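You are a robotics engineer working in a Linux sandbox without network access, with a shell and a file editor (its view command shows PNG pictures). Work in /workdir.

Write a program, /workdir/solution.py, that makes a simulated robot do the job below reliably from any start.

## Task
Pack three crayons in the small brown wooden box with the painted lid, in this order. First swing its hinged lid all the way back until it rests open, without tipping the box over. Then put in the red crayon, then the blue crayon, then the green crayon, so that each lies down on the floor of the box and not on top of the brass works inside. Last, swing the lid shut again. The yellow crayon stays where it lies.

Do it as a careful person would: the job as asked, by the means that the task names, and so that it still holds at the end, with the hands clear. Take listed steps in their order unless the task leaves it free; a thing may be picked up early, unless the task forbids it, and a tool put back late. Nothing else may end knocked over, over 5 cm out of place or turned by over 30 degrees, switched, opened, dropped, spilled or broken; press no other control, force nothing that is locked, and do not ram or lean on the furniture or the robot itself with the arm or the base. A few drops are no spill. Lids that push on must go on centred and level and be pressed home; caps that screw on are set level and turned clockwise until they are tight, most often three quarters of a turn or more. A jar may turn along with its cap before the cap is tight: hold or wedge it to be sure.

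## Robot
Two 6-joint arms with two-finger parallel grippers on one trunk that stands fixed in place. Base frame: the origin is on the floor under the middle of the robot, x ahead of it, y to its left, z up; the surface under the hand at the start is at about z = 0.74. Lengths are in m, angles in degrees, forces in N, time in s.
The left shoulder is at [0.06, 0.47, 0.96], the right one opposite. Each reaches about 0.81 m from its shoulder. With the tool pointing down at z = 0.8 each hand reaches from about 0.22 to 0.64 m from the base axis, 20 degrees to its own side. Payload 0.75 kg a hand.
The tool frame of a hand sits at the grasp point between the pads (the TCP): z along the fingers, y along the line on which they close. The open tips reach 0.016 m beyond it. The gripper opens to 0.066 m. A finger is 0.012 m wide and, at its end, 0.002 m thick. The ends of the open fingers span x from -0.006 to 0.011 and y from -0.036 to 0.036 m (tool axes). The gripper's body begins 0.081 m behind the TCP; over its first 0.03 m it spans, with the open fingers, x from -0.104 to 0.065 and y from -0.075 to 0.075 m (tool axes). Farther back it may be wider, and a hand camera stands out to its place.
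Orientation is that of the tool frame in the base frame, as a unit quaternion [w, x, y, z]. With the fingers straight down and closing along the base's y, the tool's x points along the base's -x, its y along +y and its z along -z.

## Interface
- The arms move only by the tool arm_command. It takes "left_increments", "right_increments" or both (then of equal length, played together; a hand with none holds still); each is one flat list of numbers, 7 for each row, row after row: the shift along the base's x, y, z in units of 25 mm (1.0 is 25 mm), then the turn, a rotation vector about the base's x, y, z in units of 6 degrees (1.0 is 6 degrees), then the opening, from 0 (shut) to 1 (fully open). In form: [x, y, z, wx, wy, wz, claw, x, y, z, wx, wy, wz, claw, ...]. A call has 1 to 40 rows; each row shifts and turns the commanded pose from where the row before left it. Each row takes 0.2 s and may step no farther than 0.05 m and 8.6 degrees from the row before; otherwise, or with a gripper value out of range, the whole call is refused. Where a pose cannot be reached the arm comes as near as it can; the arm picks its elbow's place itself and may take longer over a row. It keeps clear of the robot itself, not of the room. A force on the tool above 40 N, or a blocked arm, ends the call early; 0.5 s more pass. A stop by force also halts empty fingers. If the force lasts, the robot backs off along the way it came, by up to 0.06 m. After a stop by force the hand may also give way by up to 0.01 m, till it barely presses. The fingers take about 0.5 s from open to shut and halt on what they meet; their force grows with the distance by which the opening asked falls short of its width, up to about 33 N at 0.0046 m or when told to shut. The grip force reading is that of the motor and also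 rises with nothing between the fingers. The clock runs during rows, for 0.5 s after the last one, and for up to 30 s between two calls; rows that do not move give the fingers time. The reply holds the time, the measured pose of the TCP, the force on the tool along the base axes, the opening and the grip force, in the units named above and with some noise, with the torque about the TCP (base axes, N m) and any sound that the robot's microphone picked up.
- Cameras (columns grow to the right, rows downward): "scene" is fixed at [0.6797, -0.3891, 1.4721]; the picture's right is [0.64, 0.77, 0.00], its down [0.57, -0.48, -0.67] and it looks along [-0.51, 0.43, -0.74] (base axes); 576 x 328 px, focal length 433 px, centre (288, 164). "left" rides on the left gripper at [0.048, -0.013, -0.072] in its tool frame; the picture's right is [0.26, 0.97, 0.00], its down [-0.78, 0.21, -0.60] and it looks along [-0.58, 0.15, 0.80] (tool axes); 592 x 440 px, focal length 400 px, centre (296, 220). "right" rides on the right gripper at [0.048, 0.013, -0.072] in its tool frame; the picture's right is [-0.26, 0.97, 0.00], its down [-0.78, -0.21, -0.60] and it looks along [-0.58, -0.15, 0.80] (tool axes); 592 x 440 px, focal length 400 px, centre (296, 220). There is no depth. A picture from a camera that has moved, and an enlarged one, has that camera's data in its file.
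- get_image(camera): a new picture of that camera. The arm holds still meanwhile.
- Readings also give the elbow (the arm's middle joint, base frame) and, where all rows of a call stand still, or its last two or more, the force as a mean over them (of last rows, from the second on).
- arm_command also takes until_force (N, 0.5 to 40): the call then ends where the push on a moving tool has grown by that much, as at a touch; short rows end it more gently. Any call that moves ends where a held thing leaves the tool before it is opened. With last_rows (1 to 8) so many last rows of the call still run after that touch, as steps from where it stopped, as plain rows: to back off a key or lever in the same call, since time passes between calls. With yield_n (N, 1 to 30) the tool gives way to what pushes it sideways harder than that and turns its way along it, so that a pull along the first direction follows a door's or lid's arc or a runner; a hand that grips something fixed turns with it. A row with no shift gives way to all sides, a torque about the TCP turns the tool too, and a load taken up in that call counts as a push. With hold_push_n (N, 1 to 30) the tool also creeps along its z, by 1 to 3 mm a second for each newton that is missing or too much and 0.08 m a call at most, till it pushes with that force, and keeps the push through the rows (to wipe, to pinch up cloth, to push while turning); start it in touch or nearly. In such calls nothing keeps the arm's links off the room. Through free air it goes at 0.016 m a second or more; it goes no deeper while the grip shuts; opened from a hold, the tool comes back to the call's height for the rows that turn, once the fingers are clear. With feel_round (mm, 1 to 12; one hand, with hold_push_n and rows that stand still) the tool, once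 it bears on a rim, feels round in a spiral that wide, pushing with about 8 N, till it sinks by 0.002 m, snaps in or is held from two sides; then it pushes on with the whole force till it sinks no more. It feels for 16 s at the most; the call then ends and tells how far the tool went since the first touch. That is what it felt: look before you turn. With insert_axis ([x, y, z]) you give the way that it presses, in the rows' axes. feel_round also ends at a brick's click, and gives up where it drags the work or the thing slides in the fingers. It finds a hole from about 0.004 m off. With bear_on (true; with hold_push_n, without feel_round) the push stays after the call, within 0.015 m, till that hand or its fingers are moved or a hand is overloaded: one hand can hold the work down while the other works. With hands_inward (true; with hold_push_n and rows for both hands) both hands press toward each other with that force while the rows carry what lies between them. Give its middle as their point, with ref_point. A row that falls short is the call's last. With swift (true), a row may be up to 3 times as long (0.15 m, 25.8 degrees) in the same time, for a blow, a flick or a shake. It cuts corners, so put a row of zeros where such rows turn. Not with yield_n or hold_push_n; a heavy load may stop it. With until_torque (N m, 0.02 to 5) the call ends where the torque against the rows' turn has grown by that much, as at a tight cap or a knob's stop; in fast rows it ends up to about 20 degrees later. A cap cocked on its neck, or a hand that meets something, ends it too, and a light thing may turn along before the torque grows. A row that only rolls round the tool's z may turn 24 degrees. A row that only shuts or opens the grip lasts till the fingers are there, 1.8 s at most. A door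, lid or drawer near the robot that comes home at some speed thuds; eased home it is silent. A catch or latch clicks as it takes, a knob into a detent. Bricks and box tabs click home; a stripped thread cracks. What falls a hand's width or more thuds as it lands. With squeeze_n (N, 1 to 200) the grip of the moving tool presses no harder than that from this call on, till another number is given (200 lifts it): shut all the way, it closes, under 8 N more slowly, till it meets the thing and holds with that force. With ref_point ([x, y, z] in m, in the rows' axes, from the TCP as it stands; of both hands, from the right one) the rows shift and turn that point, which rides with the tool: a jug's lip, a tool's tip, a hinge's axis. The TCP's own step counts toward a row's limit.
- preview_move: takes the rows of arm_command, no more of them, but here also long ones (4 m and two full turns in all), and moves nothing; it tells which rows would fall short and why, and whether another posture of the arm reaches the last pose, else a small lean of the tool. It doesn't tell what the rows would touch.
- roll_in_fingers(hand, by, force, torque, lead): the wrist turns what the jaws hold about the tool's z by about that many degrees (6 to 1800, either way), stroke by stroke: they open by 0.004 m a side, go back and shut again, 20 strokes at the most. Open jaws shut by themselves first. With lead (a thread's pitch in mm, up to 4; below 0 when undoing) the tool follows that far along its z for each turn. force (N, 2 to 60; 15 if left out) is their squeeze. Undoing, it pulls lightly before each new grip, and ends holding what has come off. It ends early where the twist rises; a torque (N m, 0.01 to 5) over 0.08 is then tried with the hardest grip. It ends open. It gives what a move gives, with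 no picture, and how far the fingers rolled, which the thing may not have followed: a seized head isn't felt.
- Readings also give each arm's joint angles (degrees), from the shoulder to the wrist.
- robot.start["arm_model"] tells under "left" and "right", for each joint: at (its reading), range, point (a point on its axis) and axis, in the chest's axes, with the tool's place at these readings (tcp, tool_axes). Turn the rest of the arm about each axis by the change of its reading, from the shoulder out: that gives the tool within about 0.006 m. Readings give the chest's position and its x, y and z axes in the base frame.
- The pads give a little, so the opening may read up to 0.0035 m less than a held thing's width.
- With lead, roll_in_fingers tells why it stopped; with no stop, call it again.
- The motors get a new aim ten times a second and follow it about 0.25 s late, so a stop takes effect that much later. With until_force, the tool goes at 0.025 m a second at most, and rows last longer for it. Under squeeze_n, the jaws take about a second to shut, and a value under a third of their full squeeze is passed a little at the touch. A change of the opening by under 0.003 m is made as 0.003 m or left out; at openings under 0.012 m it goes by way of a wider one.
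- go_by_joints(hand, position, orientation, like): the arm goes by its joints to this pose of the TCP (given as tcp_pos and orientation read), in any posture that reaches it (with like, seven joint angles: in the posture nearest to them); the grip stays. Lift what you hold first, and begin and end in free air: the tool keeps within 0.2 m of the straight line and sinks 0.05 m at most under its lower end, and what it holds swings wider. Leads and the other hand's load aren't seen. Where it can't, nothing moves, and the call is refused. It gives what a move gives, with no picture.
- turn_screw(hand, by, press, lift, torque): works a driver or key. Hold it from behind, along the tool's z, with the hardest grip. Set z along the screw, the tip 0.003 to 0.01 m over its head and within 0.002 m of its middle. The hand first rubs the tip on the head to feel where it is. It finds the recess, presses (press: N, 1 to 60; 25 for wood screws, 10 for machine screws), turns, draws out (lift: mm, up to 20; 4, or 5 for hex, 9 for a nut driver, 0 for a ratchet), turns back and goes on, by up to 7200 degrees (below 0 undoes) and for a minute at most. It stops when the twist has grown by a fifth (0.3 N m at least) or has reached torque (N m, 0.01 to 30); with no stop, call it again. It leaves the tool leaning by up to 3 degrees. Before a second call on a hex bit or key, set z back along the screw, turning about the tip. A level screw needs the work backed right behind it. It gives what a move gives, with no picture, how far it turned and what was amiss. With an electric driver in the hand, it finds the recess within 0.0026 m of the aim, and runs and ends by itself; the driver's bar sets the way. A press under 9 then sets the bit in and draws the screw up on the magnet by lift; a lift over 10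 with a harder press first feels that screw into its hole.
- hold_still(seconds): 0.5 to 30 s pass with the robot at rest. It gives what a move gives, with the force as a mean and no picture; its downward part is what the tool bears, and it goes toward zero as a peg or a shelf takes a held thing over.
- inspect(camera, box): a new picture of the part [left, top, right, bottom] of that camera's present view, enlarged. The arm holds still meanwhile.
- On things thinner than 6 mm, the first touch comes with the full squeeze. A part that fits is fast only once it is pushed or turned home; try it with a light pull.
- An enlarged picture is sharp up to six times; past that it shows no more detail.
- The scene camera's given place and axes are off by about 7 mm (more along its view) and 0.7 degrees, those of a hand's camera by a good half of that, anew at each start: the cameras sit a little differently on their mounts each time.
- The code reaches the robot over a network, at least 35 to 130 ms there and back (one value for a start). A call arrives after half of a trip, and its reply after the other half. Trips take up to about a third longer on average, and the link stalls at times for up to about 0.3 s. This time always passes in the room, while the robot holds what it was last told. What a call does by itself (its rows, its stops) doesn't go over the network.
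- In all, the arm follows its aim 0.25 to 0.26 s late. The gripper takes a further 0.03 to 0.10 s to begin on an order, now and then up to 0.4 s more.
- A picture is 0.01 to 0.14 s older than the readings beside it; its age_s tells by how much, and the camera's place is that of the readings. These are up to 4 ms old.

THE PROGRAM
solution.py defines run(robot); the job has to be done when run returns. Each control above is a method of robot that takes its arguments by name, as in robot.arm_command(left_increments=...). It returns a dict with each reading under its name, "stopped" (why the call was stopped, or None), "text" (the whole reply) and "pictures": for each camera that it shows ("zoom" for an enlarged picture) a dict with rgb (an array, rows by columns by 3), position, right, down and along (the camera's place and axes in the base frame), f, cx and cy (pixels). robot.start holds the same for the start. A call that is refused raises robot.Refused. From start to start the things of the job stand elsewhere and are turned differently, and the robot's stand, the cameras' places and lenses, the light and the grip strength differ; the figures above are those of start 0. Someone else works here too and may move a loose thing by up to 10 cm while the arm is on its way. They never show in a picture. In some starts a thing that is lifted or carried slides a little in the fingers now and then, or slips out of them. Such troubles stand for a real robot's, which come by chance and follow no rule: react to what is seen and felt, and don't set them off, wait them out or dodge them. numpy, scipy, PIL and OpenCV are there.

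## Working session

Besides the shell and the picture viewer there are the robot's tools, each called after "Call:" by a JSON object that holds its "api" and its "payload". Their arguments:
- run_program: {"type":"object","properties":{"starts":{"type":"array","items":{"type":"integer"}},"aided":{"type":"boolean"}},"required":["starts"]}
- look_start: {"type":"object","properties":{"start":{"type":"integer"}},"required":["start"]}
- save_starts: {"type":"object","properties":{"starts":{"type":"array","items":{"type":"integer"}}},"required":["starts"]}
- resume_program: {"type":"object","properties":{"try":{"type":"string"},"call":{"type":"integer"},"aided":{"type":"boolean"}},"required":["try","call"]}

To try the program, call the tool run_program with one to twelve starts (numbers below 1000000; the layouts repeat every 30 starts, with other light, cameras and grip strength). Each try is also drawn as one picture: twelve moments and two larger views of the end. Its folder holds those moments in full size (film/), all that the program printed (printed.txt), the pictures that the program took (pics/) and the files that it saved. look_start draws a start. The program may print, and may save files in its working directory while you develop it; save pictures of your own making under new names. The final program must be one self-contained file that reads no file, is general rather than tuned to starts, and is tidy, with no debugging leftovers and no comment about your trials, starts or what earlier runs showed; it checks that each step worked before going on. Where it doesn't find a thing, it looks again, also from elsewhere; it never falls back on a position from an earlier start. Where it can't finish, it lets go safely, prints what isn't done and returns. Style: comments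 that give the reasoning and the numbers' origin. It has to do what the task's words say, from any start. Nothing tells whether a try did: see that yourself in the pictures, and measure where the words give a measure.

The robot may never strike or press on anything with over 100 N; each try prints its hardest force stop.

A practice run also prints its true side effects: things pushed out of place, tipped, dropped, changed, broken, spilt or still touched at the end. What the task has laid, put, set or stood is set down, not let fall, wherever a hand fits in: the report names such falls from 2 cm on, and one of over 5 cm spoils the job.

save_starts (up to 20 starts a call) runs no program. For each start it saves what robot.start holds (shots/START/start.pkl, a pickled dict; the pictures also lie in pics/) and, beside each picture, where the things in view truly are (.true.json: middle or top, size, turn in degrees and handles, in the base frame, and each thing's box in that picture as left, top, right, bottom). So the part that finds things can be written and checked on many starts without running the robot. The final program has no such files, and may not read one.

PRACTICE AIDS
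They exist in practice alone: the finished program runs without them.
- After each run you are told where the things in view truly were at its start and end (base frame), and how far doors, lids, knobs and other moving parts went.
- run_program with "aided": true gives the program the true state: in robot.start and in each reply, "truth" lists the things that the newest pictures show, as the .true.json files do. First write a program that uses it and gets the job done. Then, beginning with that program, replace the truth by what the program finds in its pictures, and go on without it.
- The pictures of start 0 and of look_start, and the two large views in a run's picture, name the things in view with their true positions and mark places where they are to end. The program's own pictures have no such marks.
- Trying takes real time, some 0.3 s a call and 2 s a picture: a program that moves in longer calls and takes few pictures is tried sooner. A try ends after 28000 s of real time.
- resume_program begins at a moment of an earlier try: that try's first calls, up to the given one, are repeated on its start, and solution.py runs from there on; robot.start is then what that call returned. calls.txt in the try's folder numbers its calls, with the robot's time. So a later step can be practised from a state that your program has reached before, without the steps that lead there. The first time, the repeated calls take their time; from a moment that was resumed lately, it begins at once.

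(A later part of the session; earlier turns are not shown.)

View /workdir/tmp/m0.png

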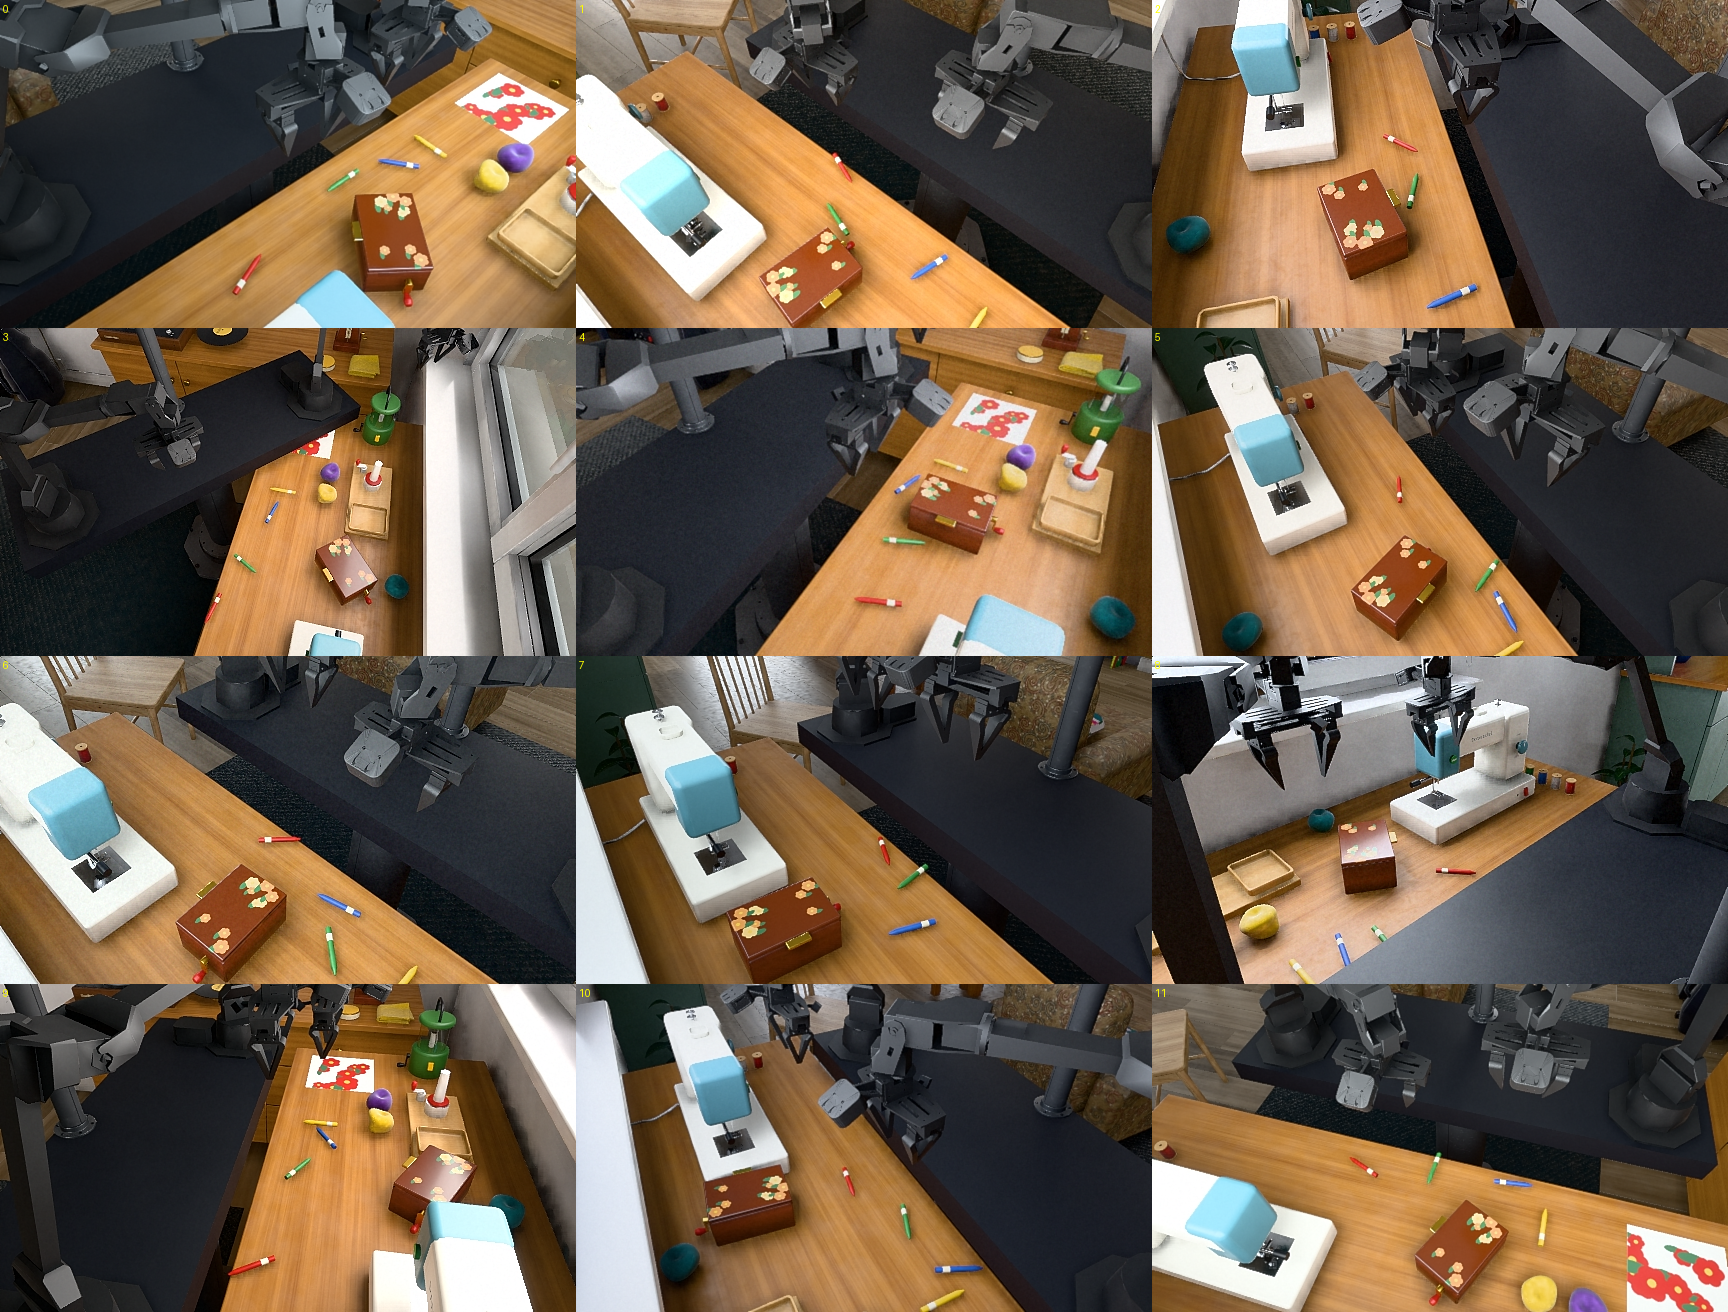

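View /workdir/tmp/m1.png

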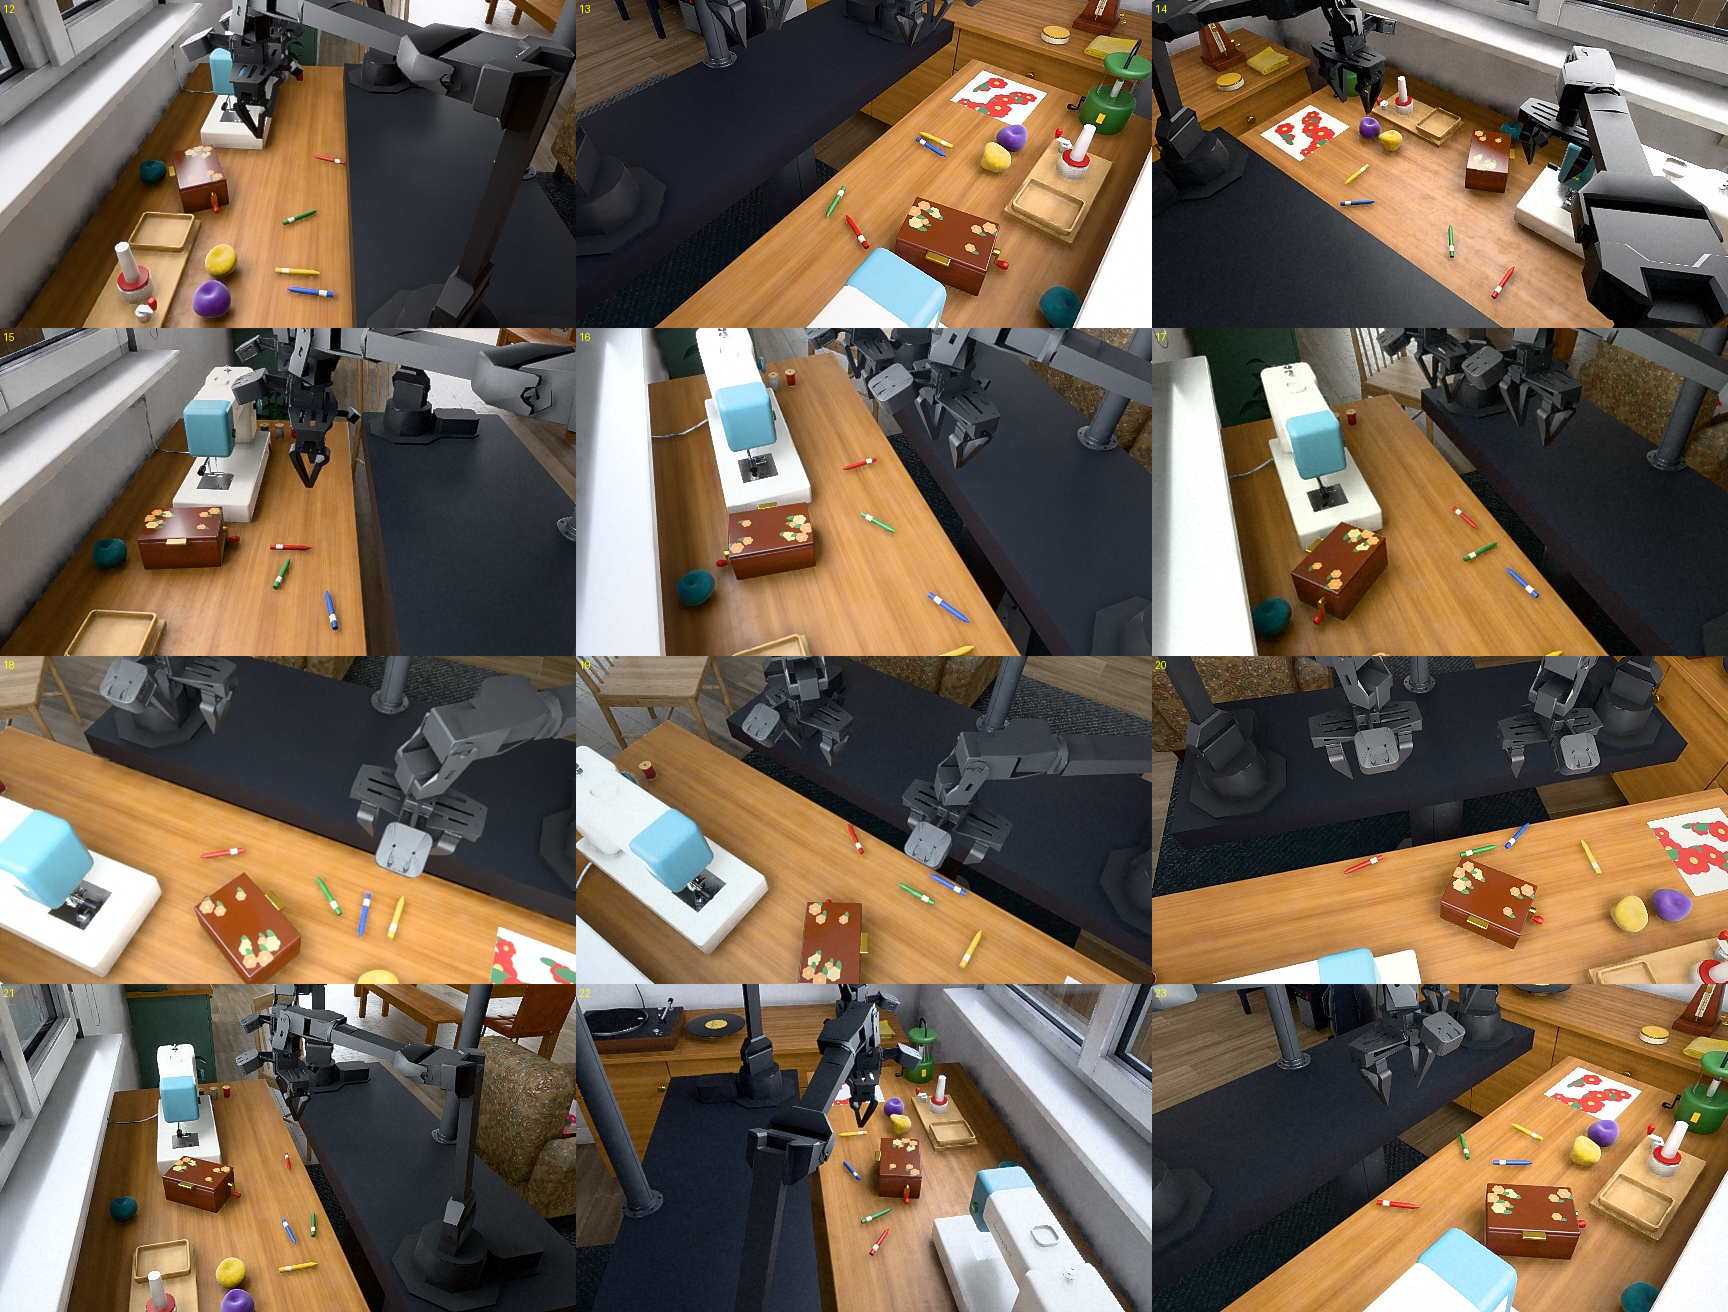

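View /workdir/tmp/m2.png

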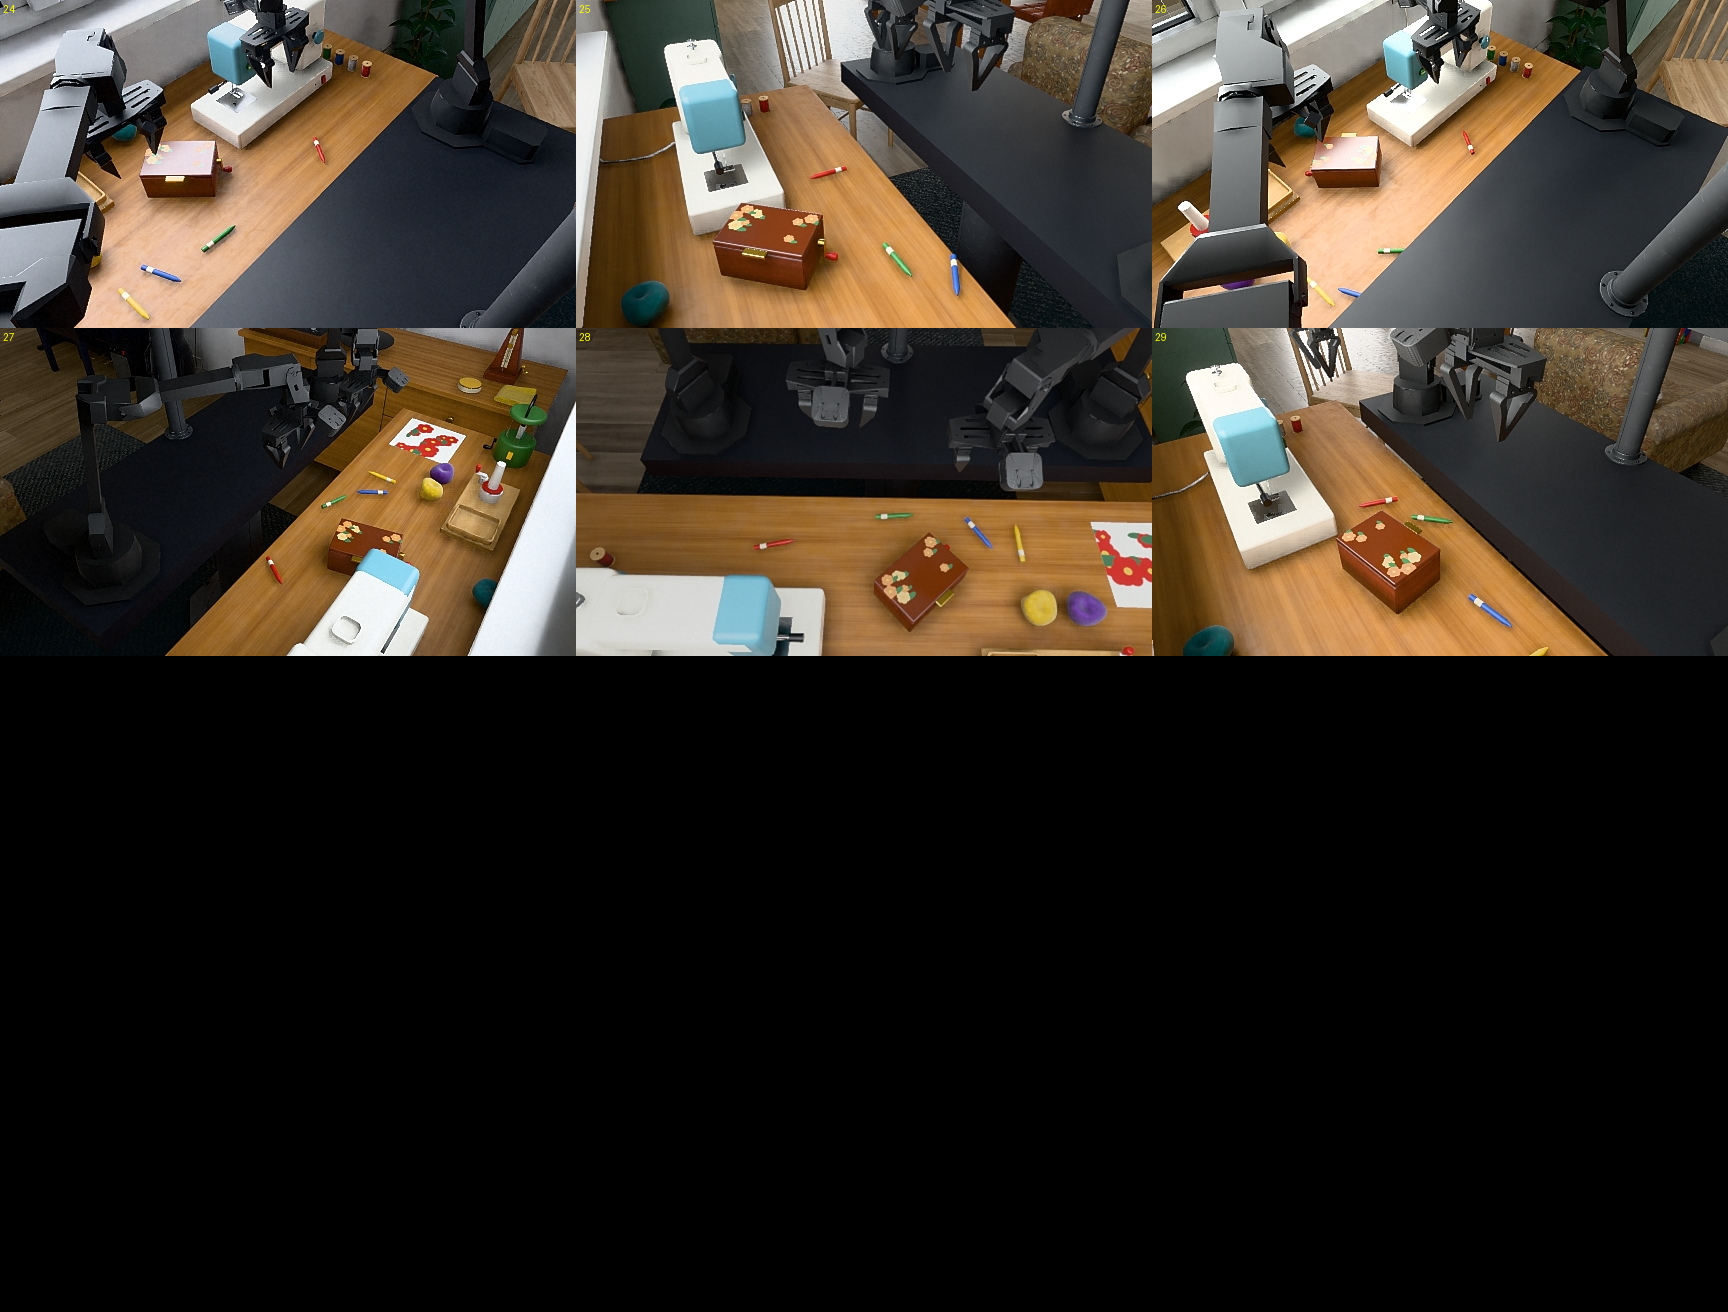

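```bash
cd /workdir; cat > solution.py <<'E'
import numpy as np, os, sys, pickle
def proj(p,X):
    d=np.asarray(X)-p['position']; z=d@p['along']
    return p['cx']+p['f']*(d@p['right'])/z, p['cy']+p['f']*(d@p['down'])/z, z
def run(robot):
    print(os.getcwd(), [a for a in dir(robot) if not a.startswith('_')])
    s=robot.start
    print(s.keys()); print(s.get('truth'))
    sc=s['pictures']['scene']
    T=s['truth']; T=T['things'] if isinstance(T,dict) else T
    b=[t for t in T if t['name']=='music box'][0]
    def zoom(X,r):
        u,v,z=proj(sc,X); h=r*sc['f']/z
        box=[max(0,int(u-h)),max(0,int(v-h)),min(576,int(u+h)),min(328,int(v+h))]
        o=robot.inspect(camera='scene',box=box)
        print(box,o['text'],{k:(v.shape if k=='rgb' else v) for k,v in o['pictures']['zoom'].items()},o.keys())
    zoom(b['centre'],0.12)
    zoom(np.array(s['left_tcp_pos'])+[0,0,0.05],0.13)
    zoom(np.array(s['right_tcp_pos'])+[0,0,0.05],0.13)
    o=robot.arm_command(left_increments=[0,0,0,0,0,0,0.5]*3)
    print(o['text'],o.keys(),o['pictures'].keys())
    o=robot.get_image(camera='left'); print(o['text'])
    o=robot.arm_command(left_increments=[0,0,0,0,0,0,0]*3)
    print(o['text'])
    o=robot.get_image(camera='left')
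    zoom(np.array(s['left_tcp_pos'])+[0,0,0.03],0.07)
    o=robot.preview_move(left_increments=[4,0,-8,0,0,0,1, 12,0,0,0,0,0,1]); print(o)
    o=robot.arm_command(left_increments=[0,0,-1,0,0,0,0]*4); print(o['text'])
    o=robot.arm_command(left_increments=[0,0,0,0,0,0,0]*4); print(o['text'])
    o=robot.arm_command(left_increments=[0,0,0,0,0,0,0]*4); print(o['text'])
    o=robot.arm_command(left_increments=[0,0,0,0,0,3,0]*5); print(o['text'])
    zoom(np.array(o['left_tcp_pos'])+[0,0,0.05],0.13)
E
```

```text
(no output)
```

Call:
{"api": "run_program", "payload": {"starts": [8,15], "aided": true}}

```text
start 8: the program ran to its end; ended at 9 s after 14 calls; force stops 0; side effects: none; picture: runs/004_start8/film.png
truly, at the start (base frame, m): music box lid middle [0.455, 0.063, 0.816], turned to -0.0 degrees (shut 0.0, open 100.0); wax crayon middle [0.304, -0.067, 0.745], turned 130.0 degrees; music box middle [0.456, 0.064, 0.775], turned -30.0 degrees; wax crayon middle [0.28, 0.244, 0.745], turned 71.0 degrees; wax crayon middle [0.247, 0.175, 0.745], turned 83.0 degrees; sewing run button middle [0.455, -0.21, 0.93], slid to -0.0 (shut 0.0, open 0.003); presser foot middle [0.521, -0.164, 0.858], slid to 0.0003 (shut 0.0, open 0.016); wool ball middle [0.433, 0.324, 0.764], turned 91.0 degrees; wax crayon middle [0.28, 0.32, 0.745], turned 90.0 degrees; music box crank middle [0.548, 0.031, 0.769], turned to -0.0 degrees (shut 0.0, open 360.0); sewing machine middle [0.502, -0.315, 0.876], turned -90.0 degrees; wool ball middle [0.432, 0.418, 0.767], turned 90.0 degrees; winder cone middle [0.58, 0.4, 0.825], turned to 0.0 degrees (shut 0.0, open 360.0); bobbin winder middle [0.51, -0.44, 1.014], slid to 0.0 (shut 0.0, open 0.02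); wool winder middle [0.58, 0.345, 0.765], turned -90.0 degrees; stitch dial middle [0.435, -0.465, 0.9], turned to 0.0 degrees (shut 0.0, open 180.0)
truly, at the end (base frame, m): music box lid middle [0.455, 0.063, 0.816], turned to -0.0 degrees (shut 0.0, open 100.0); wax crayon middle [0.304, -0.067, 0.745], turned 130.0 degrees; music box middle [0.456, 0.064, 0.775], turned -30.0 degrees; wax crayon middle [0.28, 0.244, 0.745], turned 71.0 degrees; wax crayon middle [0.247, 0.175, 0.745], turned 83.0 degrees; sewing run button middle [0.455, -0.21, 0.93], slid to -0.0 (shut 0.0, open 0.003); wool ball middle [0.433, 0.324, 0.764], turned 91.0 degrees; wax crayon middle [0.28, 0.32, 0.745], turned 90.0 degrees; sewing needle bar middle [0.504, -0.205, 0.875], slid to 0.0004 (shut 0.0, open 0.022); presser foot middle [0.521, -0.164, 0.858], slid to 0.0003 (shut 0.0, open 0.016); wool ball middle [0.432, 0.418, 0.767], turned 90.0 degrees; wool winder middle [0.58, 0.345, 0.765], turned -90.0 degrees; wool winder crank middle [0.528, 0.455, 0.795], turned to 0.0 degrees (shut 0.0, open 360.0); music box crank middle [0.548, 0.031, 0.769], turned to -0.0 degrees (shut 0.0, open 360.0); sewing machine middle [0.502, -0.315, 0.876], turned -90.0 degrees; bobbin winder middle [0.51, -0.44, 1.014], slid to 0.0 (shut 0.0, open 0.02)
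truly, parts that move: music box lid turns from 0 (shut) to 100 (open) degrees: -0 at the start, -0 to -0 on the way, -0 at the end; sewing run button slides from 0 (shut) to 3 (open) mm: -0 at the start, -0 to -0 on the way, -0 at the end; presser foot slides from 0 (shut) to 16 (open) mm: 0.3 at the start, 0.3 to 0.3 on the way, 0.3 at the end; music box crank turns from 0 (shut) to 360 (open) degrees: -0 at the start, -0 to -0 on the way, -0 at the end; winder cone turns from 0 (shut) to 360 (open) degrees: 0 at the start, 0 to 0 on the way, 0 at the end; bobbin winder slides from 0 (shut) to 20 (open) mm: 0 at the start, 0 to 0 on the way, 0 at the end; stitch dial turns from 0 (shut) to 180 (open) degrees: 0 at the start, 0 to 0 on the way, 0 at the end; sewing needle bar slides from 0 (shut) to 22 (open) mm: 0.4 at the start, 0.4 to 0.4 on the way, 0.4 at the end
]
right_contact_force: [-0.6, -1.3, 0.0]
right_mean force: [-0.21, -0.78, -0.23]
right_moment: [0.03, 0.13, 0.0]
right_grip_width: 0.066
right_gripper_force: 0.0
right_joint angles: [54.2, 28.3, 0.0, 53.9, -0.1, 98.4, 54.0]
right_elbow: [0.1741, -0.312, 1.1959]
left joints allow a turn about the tool's z of: [210.0, -130.0]
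chest position: [-0.0001, -0.0001, 0.96]
chest axes: [[1.0, 0.0, 0.0], [0.0, 1.0, 0.0], [0.0, 0.0, 1.0]]
time: 7.6
left_tcp_pos: [0.347, 0.2342, 0.9726]
left_orientation: [0.0, 0.0, 1.0, 0.001]
left_contact_force: [0.6, -0.9, 5.5]
left_mean force: [1.2, -0.4, 5.94]
left_moment: [0.26, 0.16, -0.05]
left_grip_width: 0.0
left_gripper_force: 26.0
left_joint angles: [39.4, 4.5, 0.0, 101.3, 0.0, 74.2, 39.4]
left_elbow: [0.124, 0.4173, 1.2538]
right_tcp_pos: [0.3468, -0.0728, 1.0367]
right_orientation: [-0.003, -0.001, 1.0, -0.005]
right_contact_force: [0.8, 0.0, 0.1]
right_mean force: [-0.07, -0.64, -0.21]
right_moment: [0.03, 0.1, 0.04]
right_grip_width: 0.066
right_gripper_force: 0.1
right_joint angles: [54.2, 28.3, 0.0, 53.9, -0.1, 98.4, 54.0]
right_elbow: [0.1741, -0.312, 1.1959]
left joints allow a turn about the tool's z of: [210.0, -130.0]
chest position: [-0.0001, -0.0001, 0.96]
chest axes: [[1.0, 0.0, 0.0], [0.0, 1.0, 0.0], [0.0, 0.0, 1.0]]
time: 9.2
left_tcp_pos: [0.3469, 0.2342, 0.9702]
left_orientation: [0.002, -0.704, 0.71, 0.004]
left_contact_force: [-5.9, 4.8, -0.5]
left_moment: [-0.05, -0.18, -0.05]
left_grip_width: 0.0
left_gripper_force: 26.0
left_joint angles: [39.6, 4.9, 0.0, 101.4, -0.3, 74.2, 129.1]
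left_elbow: [0.1249, 0.416, 1.2539]
right_tcp_pos: [0.3468, -0.0727, 1.0367]
right_orientation: [-0.003, -0.001, 1.0, -0.005]
right_contact_force: [0.3, -0.3, 0.2]
right_moment: [0.01, 0.09, 0.05]
right_grip_width: 0.066
right_gripper_force: 0.0
right_joint angles: [54.2, 28.3, 0.0, 53.9, -0.1, 98.4, 54.0]
right_elbow: [0.1741, -0.312, 1.1959]
left joints allow a turn about the tool's z of: [300.0, -40.0]
chest position: [-0.0001, -0.0001, 0.96]
chest axes: [[1.0, 0.0, 0.0], [0.0, 1.0, 0.0], [0.0, 0.0, 1.0]]
[63, 63, 231, 231] 1.95 times; it has an f, cx and cy of its own {'position': array([-0.2281,  0.4929,  1.3293]), 'right': array([-0.6998, -0.7144,  0.    ]), 'down': array([-0.3545,  0.3473, -0.8682]), 'along': array([ 0.6202, -0.6075, -0.4963]), 'f': 840.8, 'cx': 562.3, 'cy': 197.2, 'age_s': 0.082, 'rgb': (328, 576, 3)} dict_keys(['stopped', 'text', '1.95 times; it has an f, cx and cy of its own', 'truth', 'pictures'])

start 15: the program ran to its end; ended at 10 s after 14 calls; force stops 0; side effects: none; picture: runs/004_start15/film.png
truly, at the start (base frame, m): music box lid middle [0.584, -0.001, 0.816], turned to -0.0 degrees (shut 0.0, open 100.0); wax crayon middle [0.358, -0.025, 0.745], turned 92.0 degrees; music box middle [0.584, -0.002, 0.775], turned -173.0 degrees; wax crayon middle [0.271, 0.145, 0.745], turned -170.0 degrees; wax crayon middle [0.368, 0.055, 0.745], turned 167.0 degrees; sewing run button middle [0.505, -0.21, 0.93], slid to -0.0 (shut 0.0, open 0.003); presser foot middle [0.571, -0.164, 0.858], slid to 0.0003 (shut 0.0, open 0.016); music box crank middle [0.491, -0.031, 0.769], turned to -0.0 degrees (shut 0.0, open 360.0); wax crayon middle [0.33, 0.32, 0.745], turned 90.0 degrees; sewing machine middle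 [0.553, -0.315, 0.876], turned -90.0 degrees; wool ball middle [0.483, 0.324, 0.764], turned 91.0 degrees; bobbin winder middle [0.56, -0.44, 1.014], slid to 0.0 (shut 0.0, open 0.02); stitch dial middle [0.485, -0.465, 0.9], turned to 0.0 degrees (shut 0.0, open 180.0); wool ball middle [0.481, 0.418, 0.767], turned 90.0 degrees
truly, at the end (base frame, m): music box lid middle [0.584, -0.001, 0.816], turned to -0.0 degrees (shut 0.0, open 100.0); wax crayon middle [0.358, -0.025, 0.745], turned 92.0 degrees; music box middle [0.584, -0.002, 0.775], turned -173.0 degrees; wax crayon middle [0.271, 0.145, 0.745], turned -170.0 degrees; wax crayon middle [0.368, 0.055, 0.745], turned 167.0 degrees; sewing run button middle [0.505, -0.21, 0.93], slid to -0.0 (shut 0.0, open 0.003); wax crayon middle [0.33, 0.32, 0.745], turned 90.0 degrees; sewing needle bar middle [0.554, -0.205, 0.875], slid to 0.0004 (shut 0.0, open 0.022); presser foot middle [0.571, -0.164, 0.858], slid to 0.0003 (shut 0.0, open 0.016); music box crank middle [0.491, -0.031, 0.769], turned to -0.0 degrees (shut 0.0, open 360.0); wool ball middle [0.483, 0.324, 0.764], turned 91.0 degrees; sewing machine middle [0.553, -0.315, 0.876], turned -90.0 degrees; wool ball middle [0.481, 0.418, 0.767], turned 90.0 degrees; bobbin winder middle [0.56, -0.44, 1.014], slid to 0.0 (shut 0.0, open 0.02); stitch dial middle [0.485, -0.465, 0.9], turned to 0.0 degrees (shut 0.0, open 180.0); wool winder middle [0.63, 0.345, 0.765], turned -90.0 degrees
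truly, parts that move: music box lid turns from 0 (shut) to 100 (open) degrees: -0 at the start, -0 to -0 on the way, -0 at the end; sewing run button slides from 0 (shut) to 3 (open) mm: -0 at the start, -0 to -0 on the way, -0 at the end; presser foot slides from 0 (shut) to 16 (open) mm: 0.3 at the start, 0.3 to 0.3 on the way, 0.3 at the end; music box crank turns from 0 (shut) to 360 (open) degrees: -0 at the start, -0 to -0 on the way, -0 at the end; bobbin winder slides from 0 (shut) to 20 (open) mm: 0 at the start, 0 to 0 on the way, 0 at the end; stitch dial turns from 0 (shut) to 180 (open) degrees: 0 at the start, 0 to 0 on the way, 0 at the end; sewing needle bar slides from 0 (shut) to 22 (open) mm: 0.4 at the start, 0.4 to 0.4 on the way, 0.4 at the end
contact_force: [0.2, 0.0, 0.1]
right_mean force: [0.07, 0.14, 0.17]
right_moment: [-0.05, 0.11, 0.0]
right_grip_width: 0.0661
right_gripper_force: 0.0
right_joint angles: [53.0, 22.0, 0.0, 64.2, -0.1, 94.5, 52.8]
right_elbow: [0.1609, -0.336, 1.2161]
left joints allow a turn about the tool's z of: [220.0, -120.0]
chest position: [0.0003, -0.0001, 0.9604]
chest axes: [[1.0, 0.0, 0.0], [0.0, 1.0, 0.0], [0.0, 0.0, 1.0]]
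time: 8.2
left_tcp_pos: [0.3184, 0.1555, 0.9457]
left_orientation: [0.001, -0.001, 1.0, -0.002]
left_contact_force: [-1.1, -1.9, 6.4]
left_mean force: [-0.29, -1.02, 5.56]
left_moment: [0.25, 0.32, 0.05]
left_grip_width: 0.0
left_gripper_force: 25.1
left_joint angles: [50.6, 12.3, 0.0, 96.2, 0.1, 71.4, 50.6]
left_elbow: [0.1369, 0.376, 1.2409]
right_tcp_pos: [0.3399, -0.0992, 1.0364]
right_orientation: [-0.002, -0.001, 1.0, -0.005]
right_contact_force: [0.1, -0.7, 0.3]
right_mean force: [0.22, 0.01, 0.25]
right_moment: [-0.07, 0.08, 0.01]
right_grip_width: 0.0661
right_gripper_force: 0.0
right_joint angles: [53.0, 22.0, 0.0, 64.2, -0.1, 94.5, 52.8]
right_elbow: [0.1609, -0.336, 1.2161]
left joints allow a turn about the tool's z of: [220.0, -120.0]
chest position: [0.0003, -0.0001, 0.9604]
chest axes: [[1.0, 0.0, 0.0], [0.0, 1.0, 0.0], [0.0, 0.0, 1.0]]
time: 9.9
left_tcp_pos: [0.3181, 0.1574, 0.9404]
left_orientation: [0.007, -0.705, 0.709, 0.007]
left_contact_force: [-5.6, 8.1, -0.6]
left_moment: [0.03, 0.05, -0.04]
left_grip_width: 0.0
left_gripper_force: 25.3
left_joint angles: [50.8, 12.9, 0.0, 96.4, -0.6, 71.5, 140.6]
left_elbow: [0.139, 0.3731, 1.239]
right_tcp_pos: [0.3399, -0.0992, 1.0365]
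right_orientation: [-0.002, -0.001, 1.0, -0.005]
right_contact_force: [0.3, 0.1, -0.7]
right_moment: [-0.06, 0.12, 0.0]
right_grip_width: 0.0661
right_gripper_force: 0.1
right_joint angles: [53.0, 22.0, 0.0, 64.2, -0.1, 94.5, 52.8]
right_elbow: [0.1609, -0.336, 1.2161]
left joints allow a turn about the tool's z of: [310.0, -30.0]
chest position: [0.0003, -0.0001, 0.9604]
chest axes: [[1.0, 0.0, 0.0], [0.0, 1.0, 0.0], [0.0, 0.0, 1.0]]
[217, 81, 390, 254] 1.90 times; it has an f, cx and cy of its own {'position': array([0.2901, 0.6981, 1.3445]), 'right': array([-0.9953, -0.0963,  0.    ]), 'down': array([-0.052 ,  0.5368, -0.8421]), 'along': array([ 0.0811, -0.8382, -0.5393]), 'f': 816.5, 'cx': 258.6, 'cy': 157.4, 'age_s': 0.127, 'rgb': (328, 576, 3)} dict_keys(['stopped', 'text', '1.90 times; it has an f, cx and cy of its own', 'truth', 'pictures'])
```

```bash
cd /workdir; ls -R runs/004_start8; cat runs/004_start8/calls.txt; grep -v '^right_\|^chest' runs/004_start8/printed.txt | cut -c1-900
```

```text
runs/004_start8:
calls.txt
film
film.png
pics
printed.txt
solution.py

runs/004_start8/film:
00_0s.png
01_0s.png
02_0s.png
03_6s.png
04_6s.png
05_6s.png
06_6s.png
07_6s.png
08_6s.png
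09_9s.png
10_9s.png
11_9s.png

runs/004_start8/pics:
000_left.json
000_left.png
000_right.json
000_right.png
000_scene.json
000_scene.png
001_zoom.json
001_zoom.png
002_zoom.json
002_zoom.png
003_zoom.json
003_zoom.png
005_left.json
005_left.png
007_left.json
007_left.png
008_zoom.json
008_zoom.png
015_zoom.json
015_zoom.png
1 0.1 s inspect
2 0.2 s inspect
3 0.3 s inspect
4 1.7 s arm_command
5 1.8 s get_image
6 3.1 s arm_command
7 3.2 s get_image
8 3.3 s inspect
9 3.4 s preview_move
10 4.8 s arm_command
11 6.2 s arm_command
12 7.6 s arm_command
13 9.2 s arm_command
14 9.3 s inspect
/workdir/runs/004_start8 ['Refused', 'start']
dict_keys(['stopped', 'text', 'time', 'left_tcp_pos', 'left_orientation', 'left_contact_force', 'left_moment', 'left_grip_width', 'left_gripper_force', 'left_joint angles', 'left_elbow', 'right_tcp_pos', 'right_orientation', 'right_contact_force', 'right_moment', 'right_grip_width', 'right_gripper_force', 'right_joint angles', 'right_elbow', 'chest position', 'chest axes', 'truth', 'pictures', 'arm_model'])
[{'name': 'music box lid', 'centre': [0.455, 0.063, 0.816], 'handles': [[0.424, 0.009, 0.816]], 'moves': 'turns', 'axis': [-0.86, 0.5, 0.0], 'pivot': [0.484, 0.112, 0.811], 'now': -0.0, 'shut_open': [0.0, 100.0]}, {'name': 'wax crayon', 'centre': [0.304, -0.067, 0.745], 'size': [0.01, 0.09, 0.011], 'yaw': 130.0, 'tilt': 0, 'foot_top_z': [0.74, 0.751]}, {'name': 'music box', 'centre': [0.456, 0.064, 0.775], 'size': [0.16, 0.11, 0.07], 'yaw': -30.0, 'tilt': 0, 'foot_top_z': [0.74, 0.81]}, {'name': 'wax crayon', 'centre': [0.28, 0.244, 0.745], 'size': [0.01, 0.09, 0.011], 'yaw': 71.0, 'tilt': 0, 'foot_top_z': [0.74, 0.751]}, {'name': 'wax crayon', 'centre': [0.247, 0.175, 0.745], 'size': [0.01, 0.09, 0.011], 'yaw': 83.0, 'tilt': 0, 'foot_top_z': [0.74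, 0.751]}, {'name': 'sewing run button', 'centre': [0.455, -0.21, 0.93], 'handles': [[0.451, -0.21, 0.93]], 'moves': 'slides', 'axis': [1.0, 0
[156, 150, 264, 258] 3.04 times; it has an f, cx and cy of its own {'position': array([-0.2281,  0.4929,  1.3293]), 'right': array([-0.6998, -0.7144,  0.    ]), 'down': array([-0.3545,  0.3473, -0.8682]), 'along': array([ 0.6202, -0.6075, -0.4963]), 'f': 1307.9, 'cx': 524.9, 'cy': 42.5, 'age_s': 0.078, 'rgb': (328, 576, 3)} dict_keys(['stopped', 'text', '3.04 times; it has an f, cx and cy of its own', 'truth', 'pictures'])
[47, 0, 227, 178] 1.84 times; it has an f, cx and cy of its own {'position': array([-0.2281,  0.4929,  1.3293]), 'right': array([-0.6998, -0.7144,  0.    ]), 'down': array([-0.3545,  0.3473, -0.8682]), 'along': array([ 0.6202, -0.6075, -0.4963]), 'f': 793.6, 'cx': 530.7, 'cy': 302.2, 'age_s': 0.102, 'rgb': (328, 576, 3)} dict_keys(['stopped', 'text', '1.84 times; it has an f, cx and cy of its own', 'truth', 'pictures'])
[220, 0, 357, 132] 2.48 times; it has an f, cx and cy of its own {'position': array([-0.2281,  0.4929,  1.3293]), 'right': array([-0.6998, -0.7144,  0.    ]), 'down': array([-0.3545,  0.3473, -0.8682]), 'along': array([ 0.6202, -0.6075, -0.4963]), 'f': 1070.1, 'cx': 286.8, 'cy': 407.5, 'age_s': 0.092, 'rgb': (328, 576, 3)} dict_keys(['stopped', 'text', '2.48 times; it has an f, cx and cy of its own', 'truth', 'pictures'])
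time: 1.7
left_tcp_pos: [0.3479, 0.2327, 1.0663]
left_orientation: [-0.004, 0.001, 1.0, 0.004]
left_contact_force: [0.7, 0.3, 0.5]
left_mean force: [-1.06, 0.49, -0.42]
left_moment: [0.07, -0.01, -0.02]
left_grip_width: 0.033
left_gripper_force: 0.1
left_joint angles: [39.5, 3.1, 0.0, 85.0, 0.0, 92.6, 39.4]
left_elbow: [0.1179, 0.422, 1.256]
left joints allow a turn about the tool's z of: [210.0, -130.0]
taken
time: 3.1
left_tcp_pos: [0.3479, 0.2327, 1.0663]
left_orientation: [-0.004, 0.001, 1.0, 0.004]
left_contact_force: [0.1, 0.1, 0.2]
left_mean force: [0.0, -0.28, 0.35]
left_moment: [0.06, -0.03, 0.02]
left_grip_width: 0.0
left_gripper_force: 25.6
left_joint angles: [39.5, 3.1, 0.0, 85.0, 0.0, 92.6, 39.4]
left_elbow: [0.1179, 0.422, 1.256]
left joints allow a turn about the tool's z of: [210.0, -130.0]
[91, 53, 187, 148] 3.45 times; it has an f, cx and cy of its own {'position': array([-0.2281,  0.4929,  1.3293]), 'right': array([-0.6998, -0.7144,  0.    ]), 'down': array([-0.3545,  0.3473, -0.8682]), 'along': array([ 0.6202, -0.6075, -0.4963]), 'f': 1486.9, 'cx': 802.4, 'cy': 383.2, 'age_s': 0.096, 'rgb': (328, 576, 3)} dict_keys(['stopped', 'text', '3.45 times; it has an f, cx and cy of its own', 'truth', 'pictures'])
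{'stopped': None, 'text': 'left hand would fall short: row 2 (row 2: the arm is stretched; short by 0.14 m and 0.0 degrees; no clear posture reaches the last pose from here)', 'left hand would fall short': 'row 2 (row 2: the arm is stretched; short by 0.14 m and 0.0 degrees; no clear posture reaches the last pose from here)', 'truth': [{'name': 'music box lid', 'centre': [0.455, 0.063, 0.816], 'handles': [[0.424, 0.009, 0.816]], 'moves': 'turns', 'axis': [-0.86, 0.5, 0.0], 'pivot': [0.484, 0.112, 0.811], 'now': -0.0, 'shut_open': [0.0, 100.0]}, {'name': 'wax crayon', 'centre': [0.304, -0.067, 0.745], 'size': [0.01, 0.09, 0.011], 'yaw': 130.0, 'tilt': 0, 'foot_top_z': [0.74, 0.751]}, {'name': 'music box', 'centre': [0.456, 0.064, 0.775], 'size': [0.16, 0.11, 0.07], 'yaw': -30.0, 'tilt': 0, 'foot_top_z': [0.74, 0.81]}, {'name': 'wax crayon', 'centre': [0.28, 0.244, 0.745], 'size': [0.01, 0
time: 4.8
left_tcp_pos: [0.3478, 0.2336, 0.9747]
left_orientation: [0.001, 0.0, 1.0, 0.0]
left_contact_force: [1.8, -1.1, 5.9]
left_moment: [0.23, 0.11, -0.02]
left_grip_width: 0.0
left_gripper_force: 25.7
left_joint angles: [39.4, 4.5, 0.0, 101.0, 0.0, 74.5, 39.4]
left_elbow: [0.124, 0.4173, 1.2538]
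left joints allow a turn about the tool's z of: [210.0, -130.0]
time: 6.2
left_tcp_pos: [0.3472, 0.2341, 0.9731]
left_orientation: [0.0, 0.0, 1.0, 0.0]
left_contact_force: [1.4, -0.8, 6.1]
left_mean force: [1.87, -1.03, 6.58]
left_moment: [0.25, 0.19, -0.01]
left_grip_width: 0.0
left_gripper_force: 25.9
left_joint angles: [39.4, 4.5, 0.0, 101.3, 0.0, 74.2, 39.4]
left_elbow: [0.124, 0.4173, 1.2538]
left joints allow a turn about the tool's z of: [210.0, -130.0]
time: 7.6
left_tcp_pos: [0.347, 0.2342, 0.9726]
left_orientation: [0.0, 0.0, 1.0, 0.001]
left_contact_force: [0.6, -0.9, 5.5]
left_mean force: [1.2, -0.4, 5.94]
left_moment: [0.26, 0.16, -0.05]
left_grip_width: 0.0
left_gripper_force: 26.0
left_joint angles: [39.4, 4.5, 0.0, 101.3, 0.0, 74.2, 39.4]
left_elbow: [0.124, 0.4173, 1.2538]
left joints allow a turn about the tool's z of: [210.0, -130.0]
time: 9.2
left_tcp_pos: [0.3469, 0.2342, 0.9702]
left_orientation: [0.002, -0.704, 0.71, 0.004]
left_contact_force: [-5.9, 4.8, -0.5]
left_moment: [-0.05, -0.18, -0.05]
left_grip_width: 0.0
left_gripper_force: 26.0
left_joint angles: [39.6, 4.9, 0.0, 101.4, -0.3, 74.2, 129.1]
left_elbow: [0.1249, 0.416, 1.2539]
left joints allow a turn about the tool's z of: [300.0, -40.0]
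[63, 63, 231, 231] 1.95 times; it has an f, cx and cy of its own {'position': array([-0.2281,  0.4929,  1.3293]), 'right': array([-0.6998, -0.7144,  0.    ]), 'down': array([-0.3545,  0.3473, -0.8682]), 'along': array([ 0.6202, -0.6075, -0.4963]), 'f': 840.8, 'cx': 562.3, 'cy': 197.2, 'age_s': 0.082, 'rgb': (328, 576, 3)} dict_keys(['stopped', 'text', '1.95 times; it has an f, cx and cy of its own', 'truth', 'pictures'])
```

```bash
cd /workdir; cat > dev/tile.py <<'E'
import sys
from PIL import Image,ImageDraw
# tile.py out cols scale files...
out,cols,sc=sys.argv[1],int(sys.argv[2]),float(sys.argv[3]); fs=sys.argv[4:]
ims=[Image.open(f).convert('RGB') for f in fs]
ims=[i.resize((int(i.width*sc),int(i.height*sc)),Image.LANCZOS) for i in ims]
w=max(i.width for i in ims);h=max(i.height for i in ims)
W=Image.new('RGB',(w*cols,h*((len(ims)+cols-1)//cols)))
for k,(i,f) in enumerate(zip(ims,fs)):
    d=ImageDraw.Draw(i); t='/'.join(f.split('/')[-3:]).replace('/pics','').replace('.png','');d.rectangle((0,0,6*len(t)+4,12),fill=0); d.text((2,1),t,fill=(255,255,0))
    W.paste(i,((k%cols)*w,(k//cols)*h))
W.save(out)
E
python3 dev/tile.py tmp/a.png 3 1 runs/004_start8/pics/{001_zoom,002_zoom,008_zoom,015_zoom}.png runs/004_start15/pics/{001_zoom,002_zoom,008_zoom,005_left,007_left}.png
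```

```text
(no output)
```

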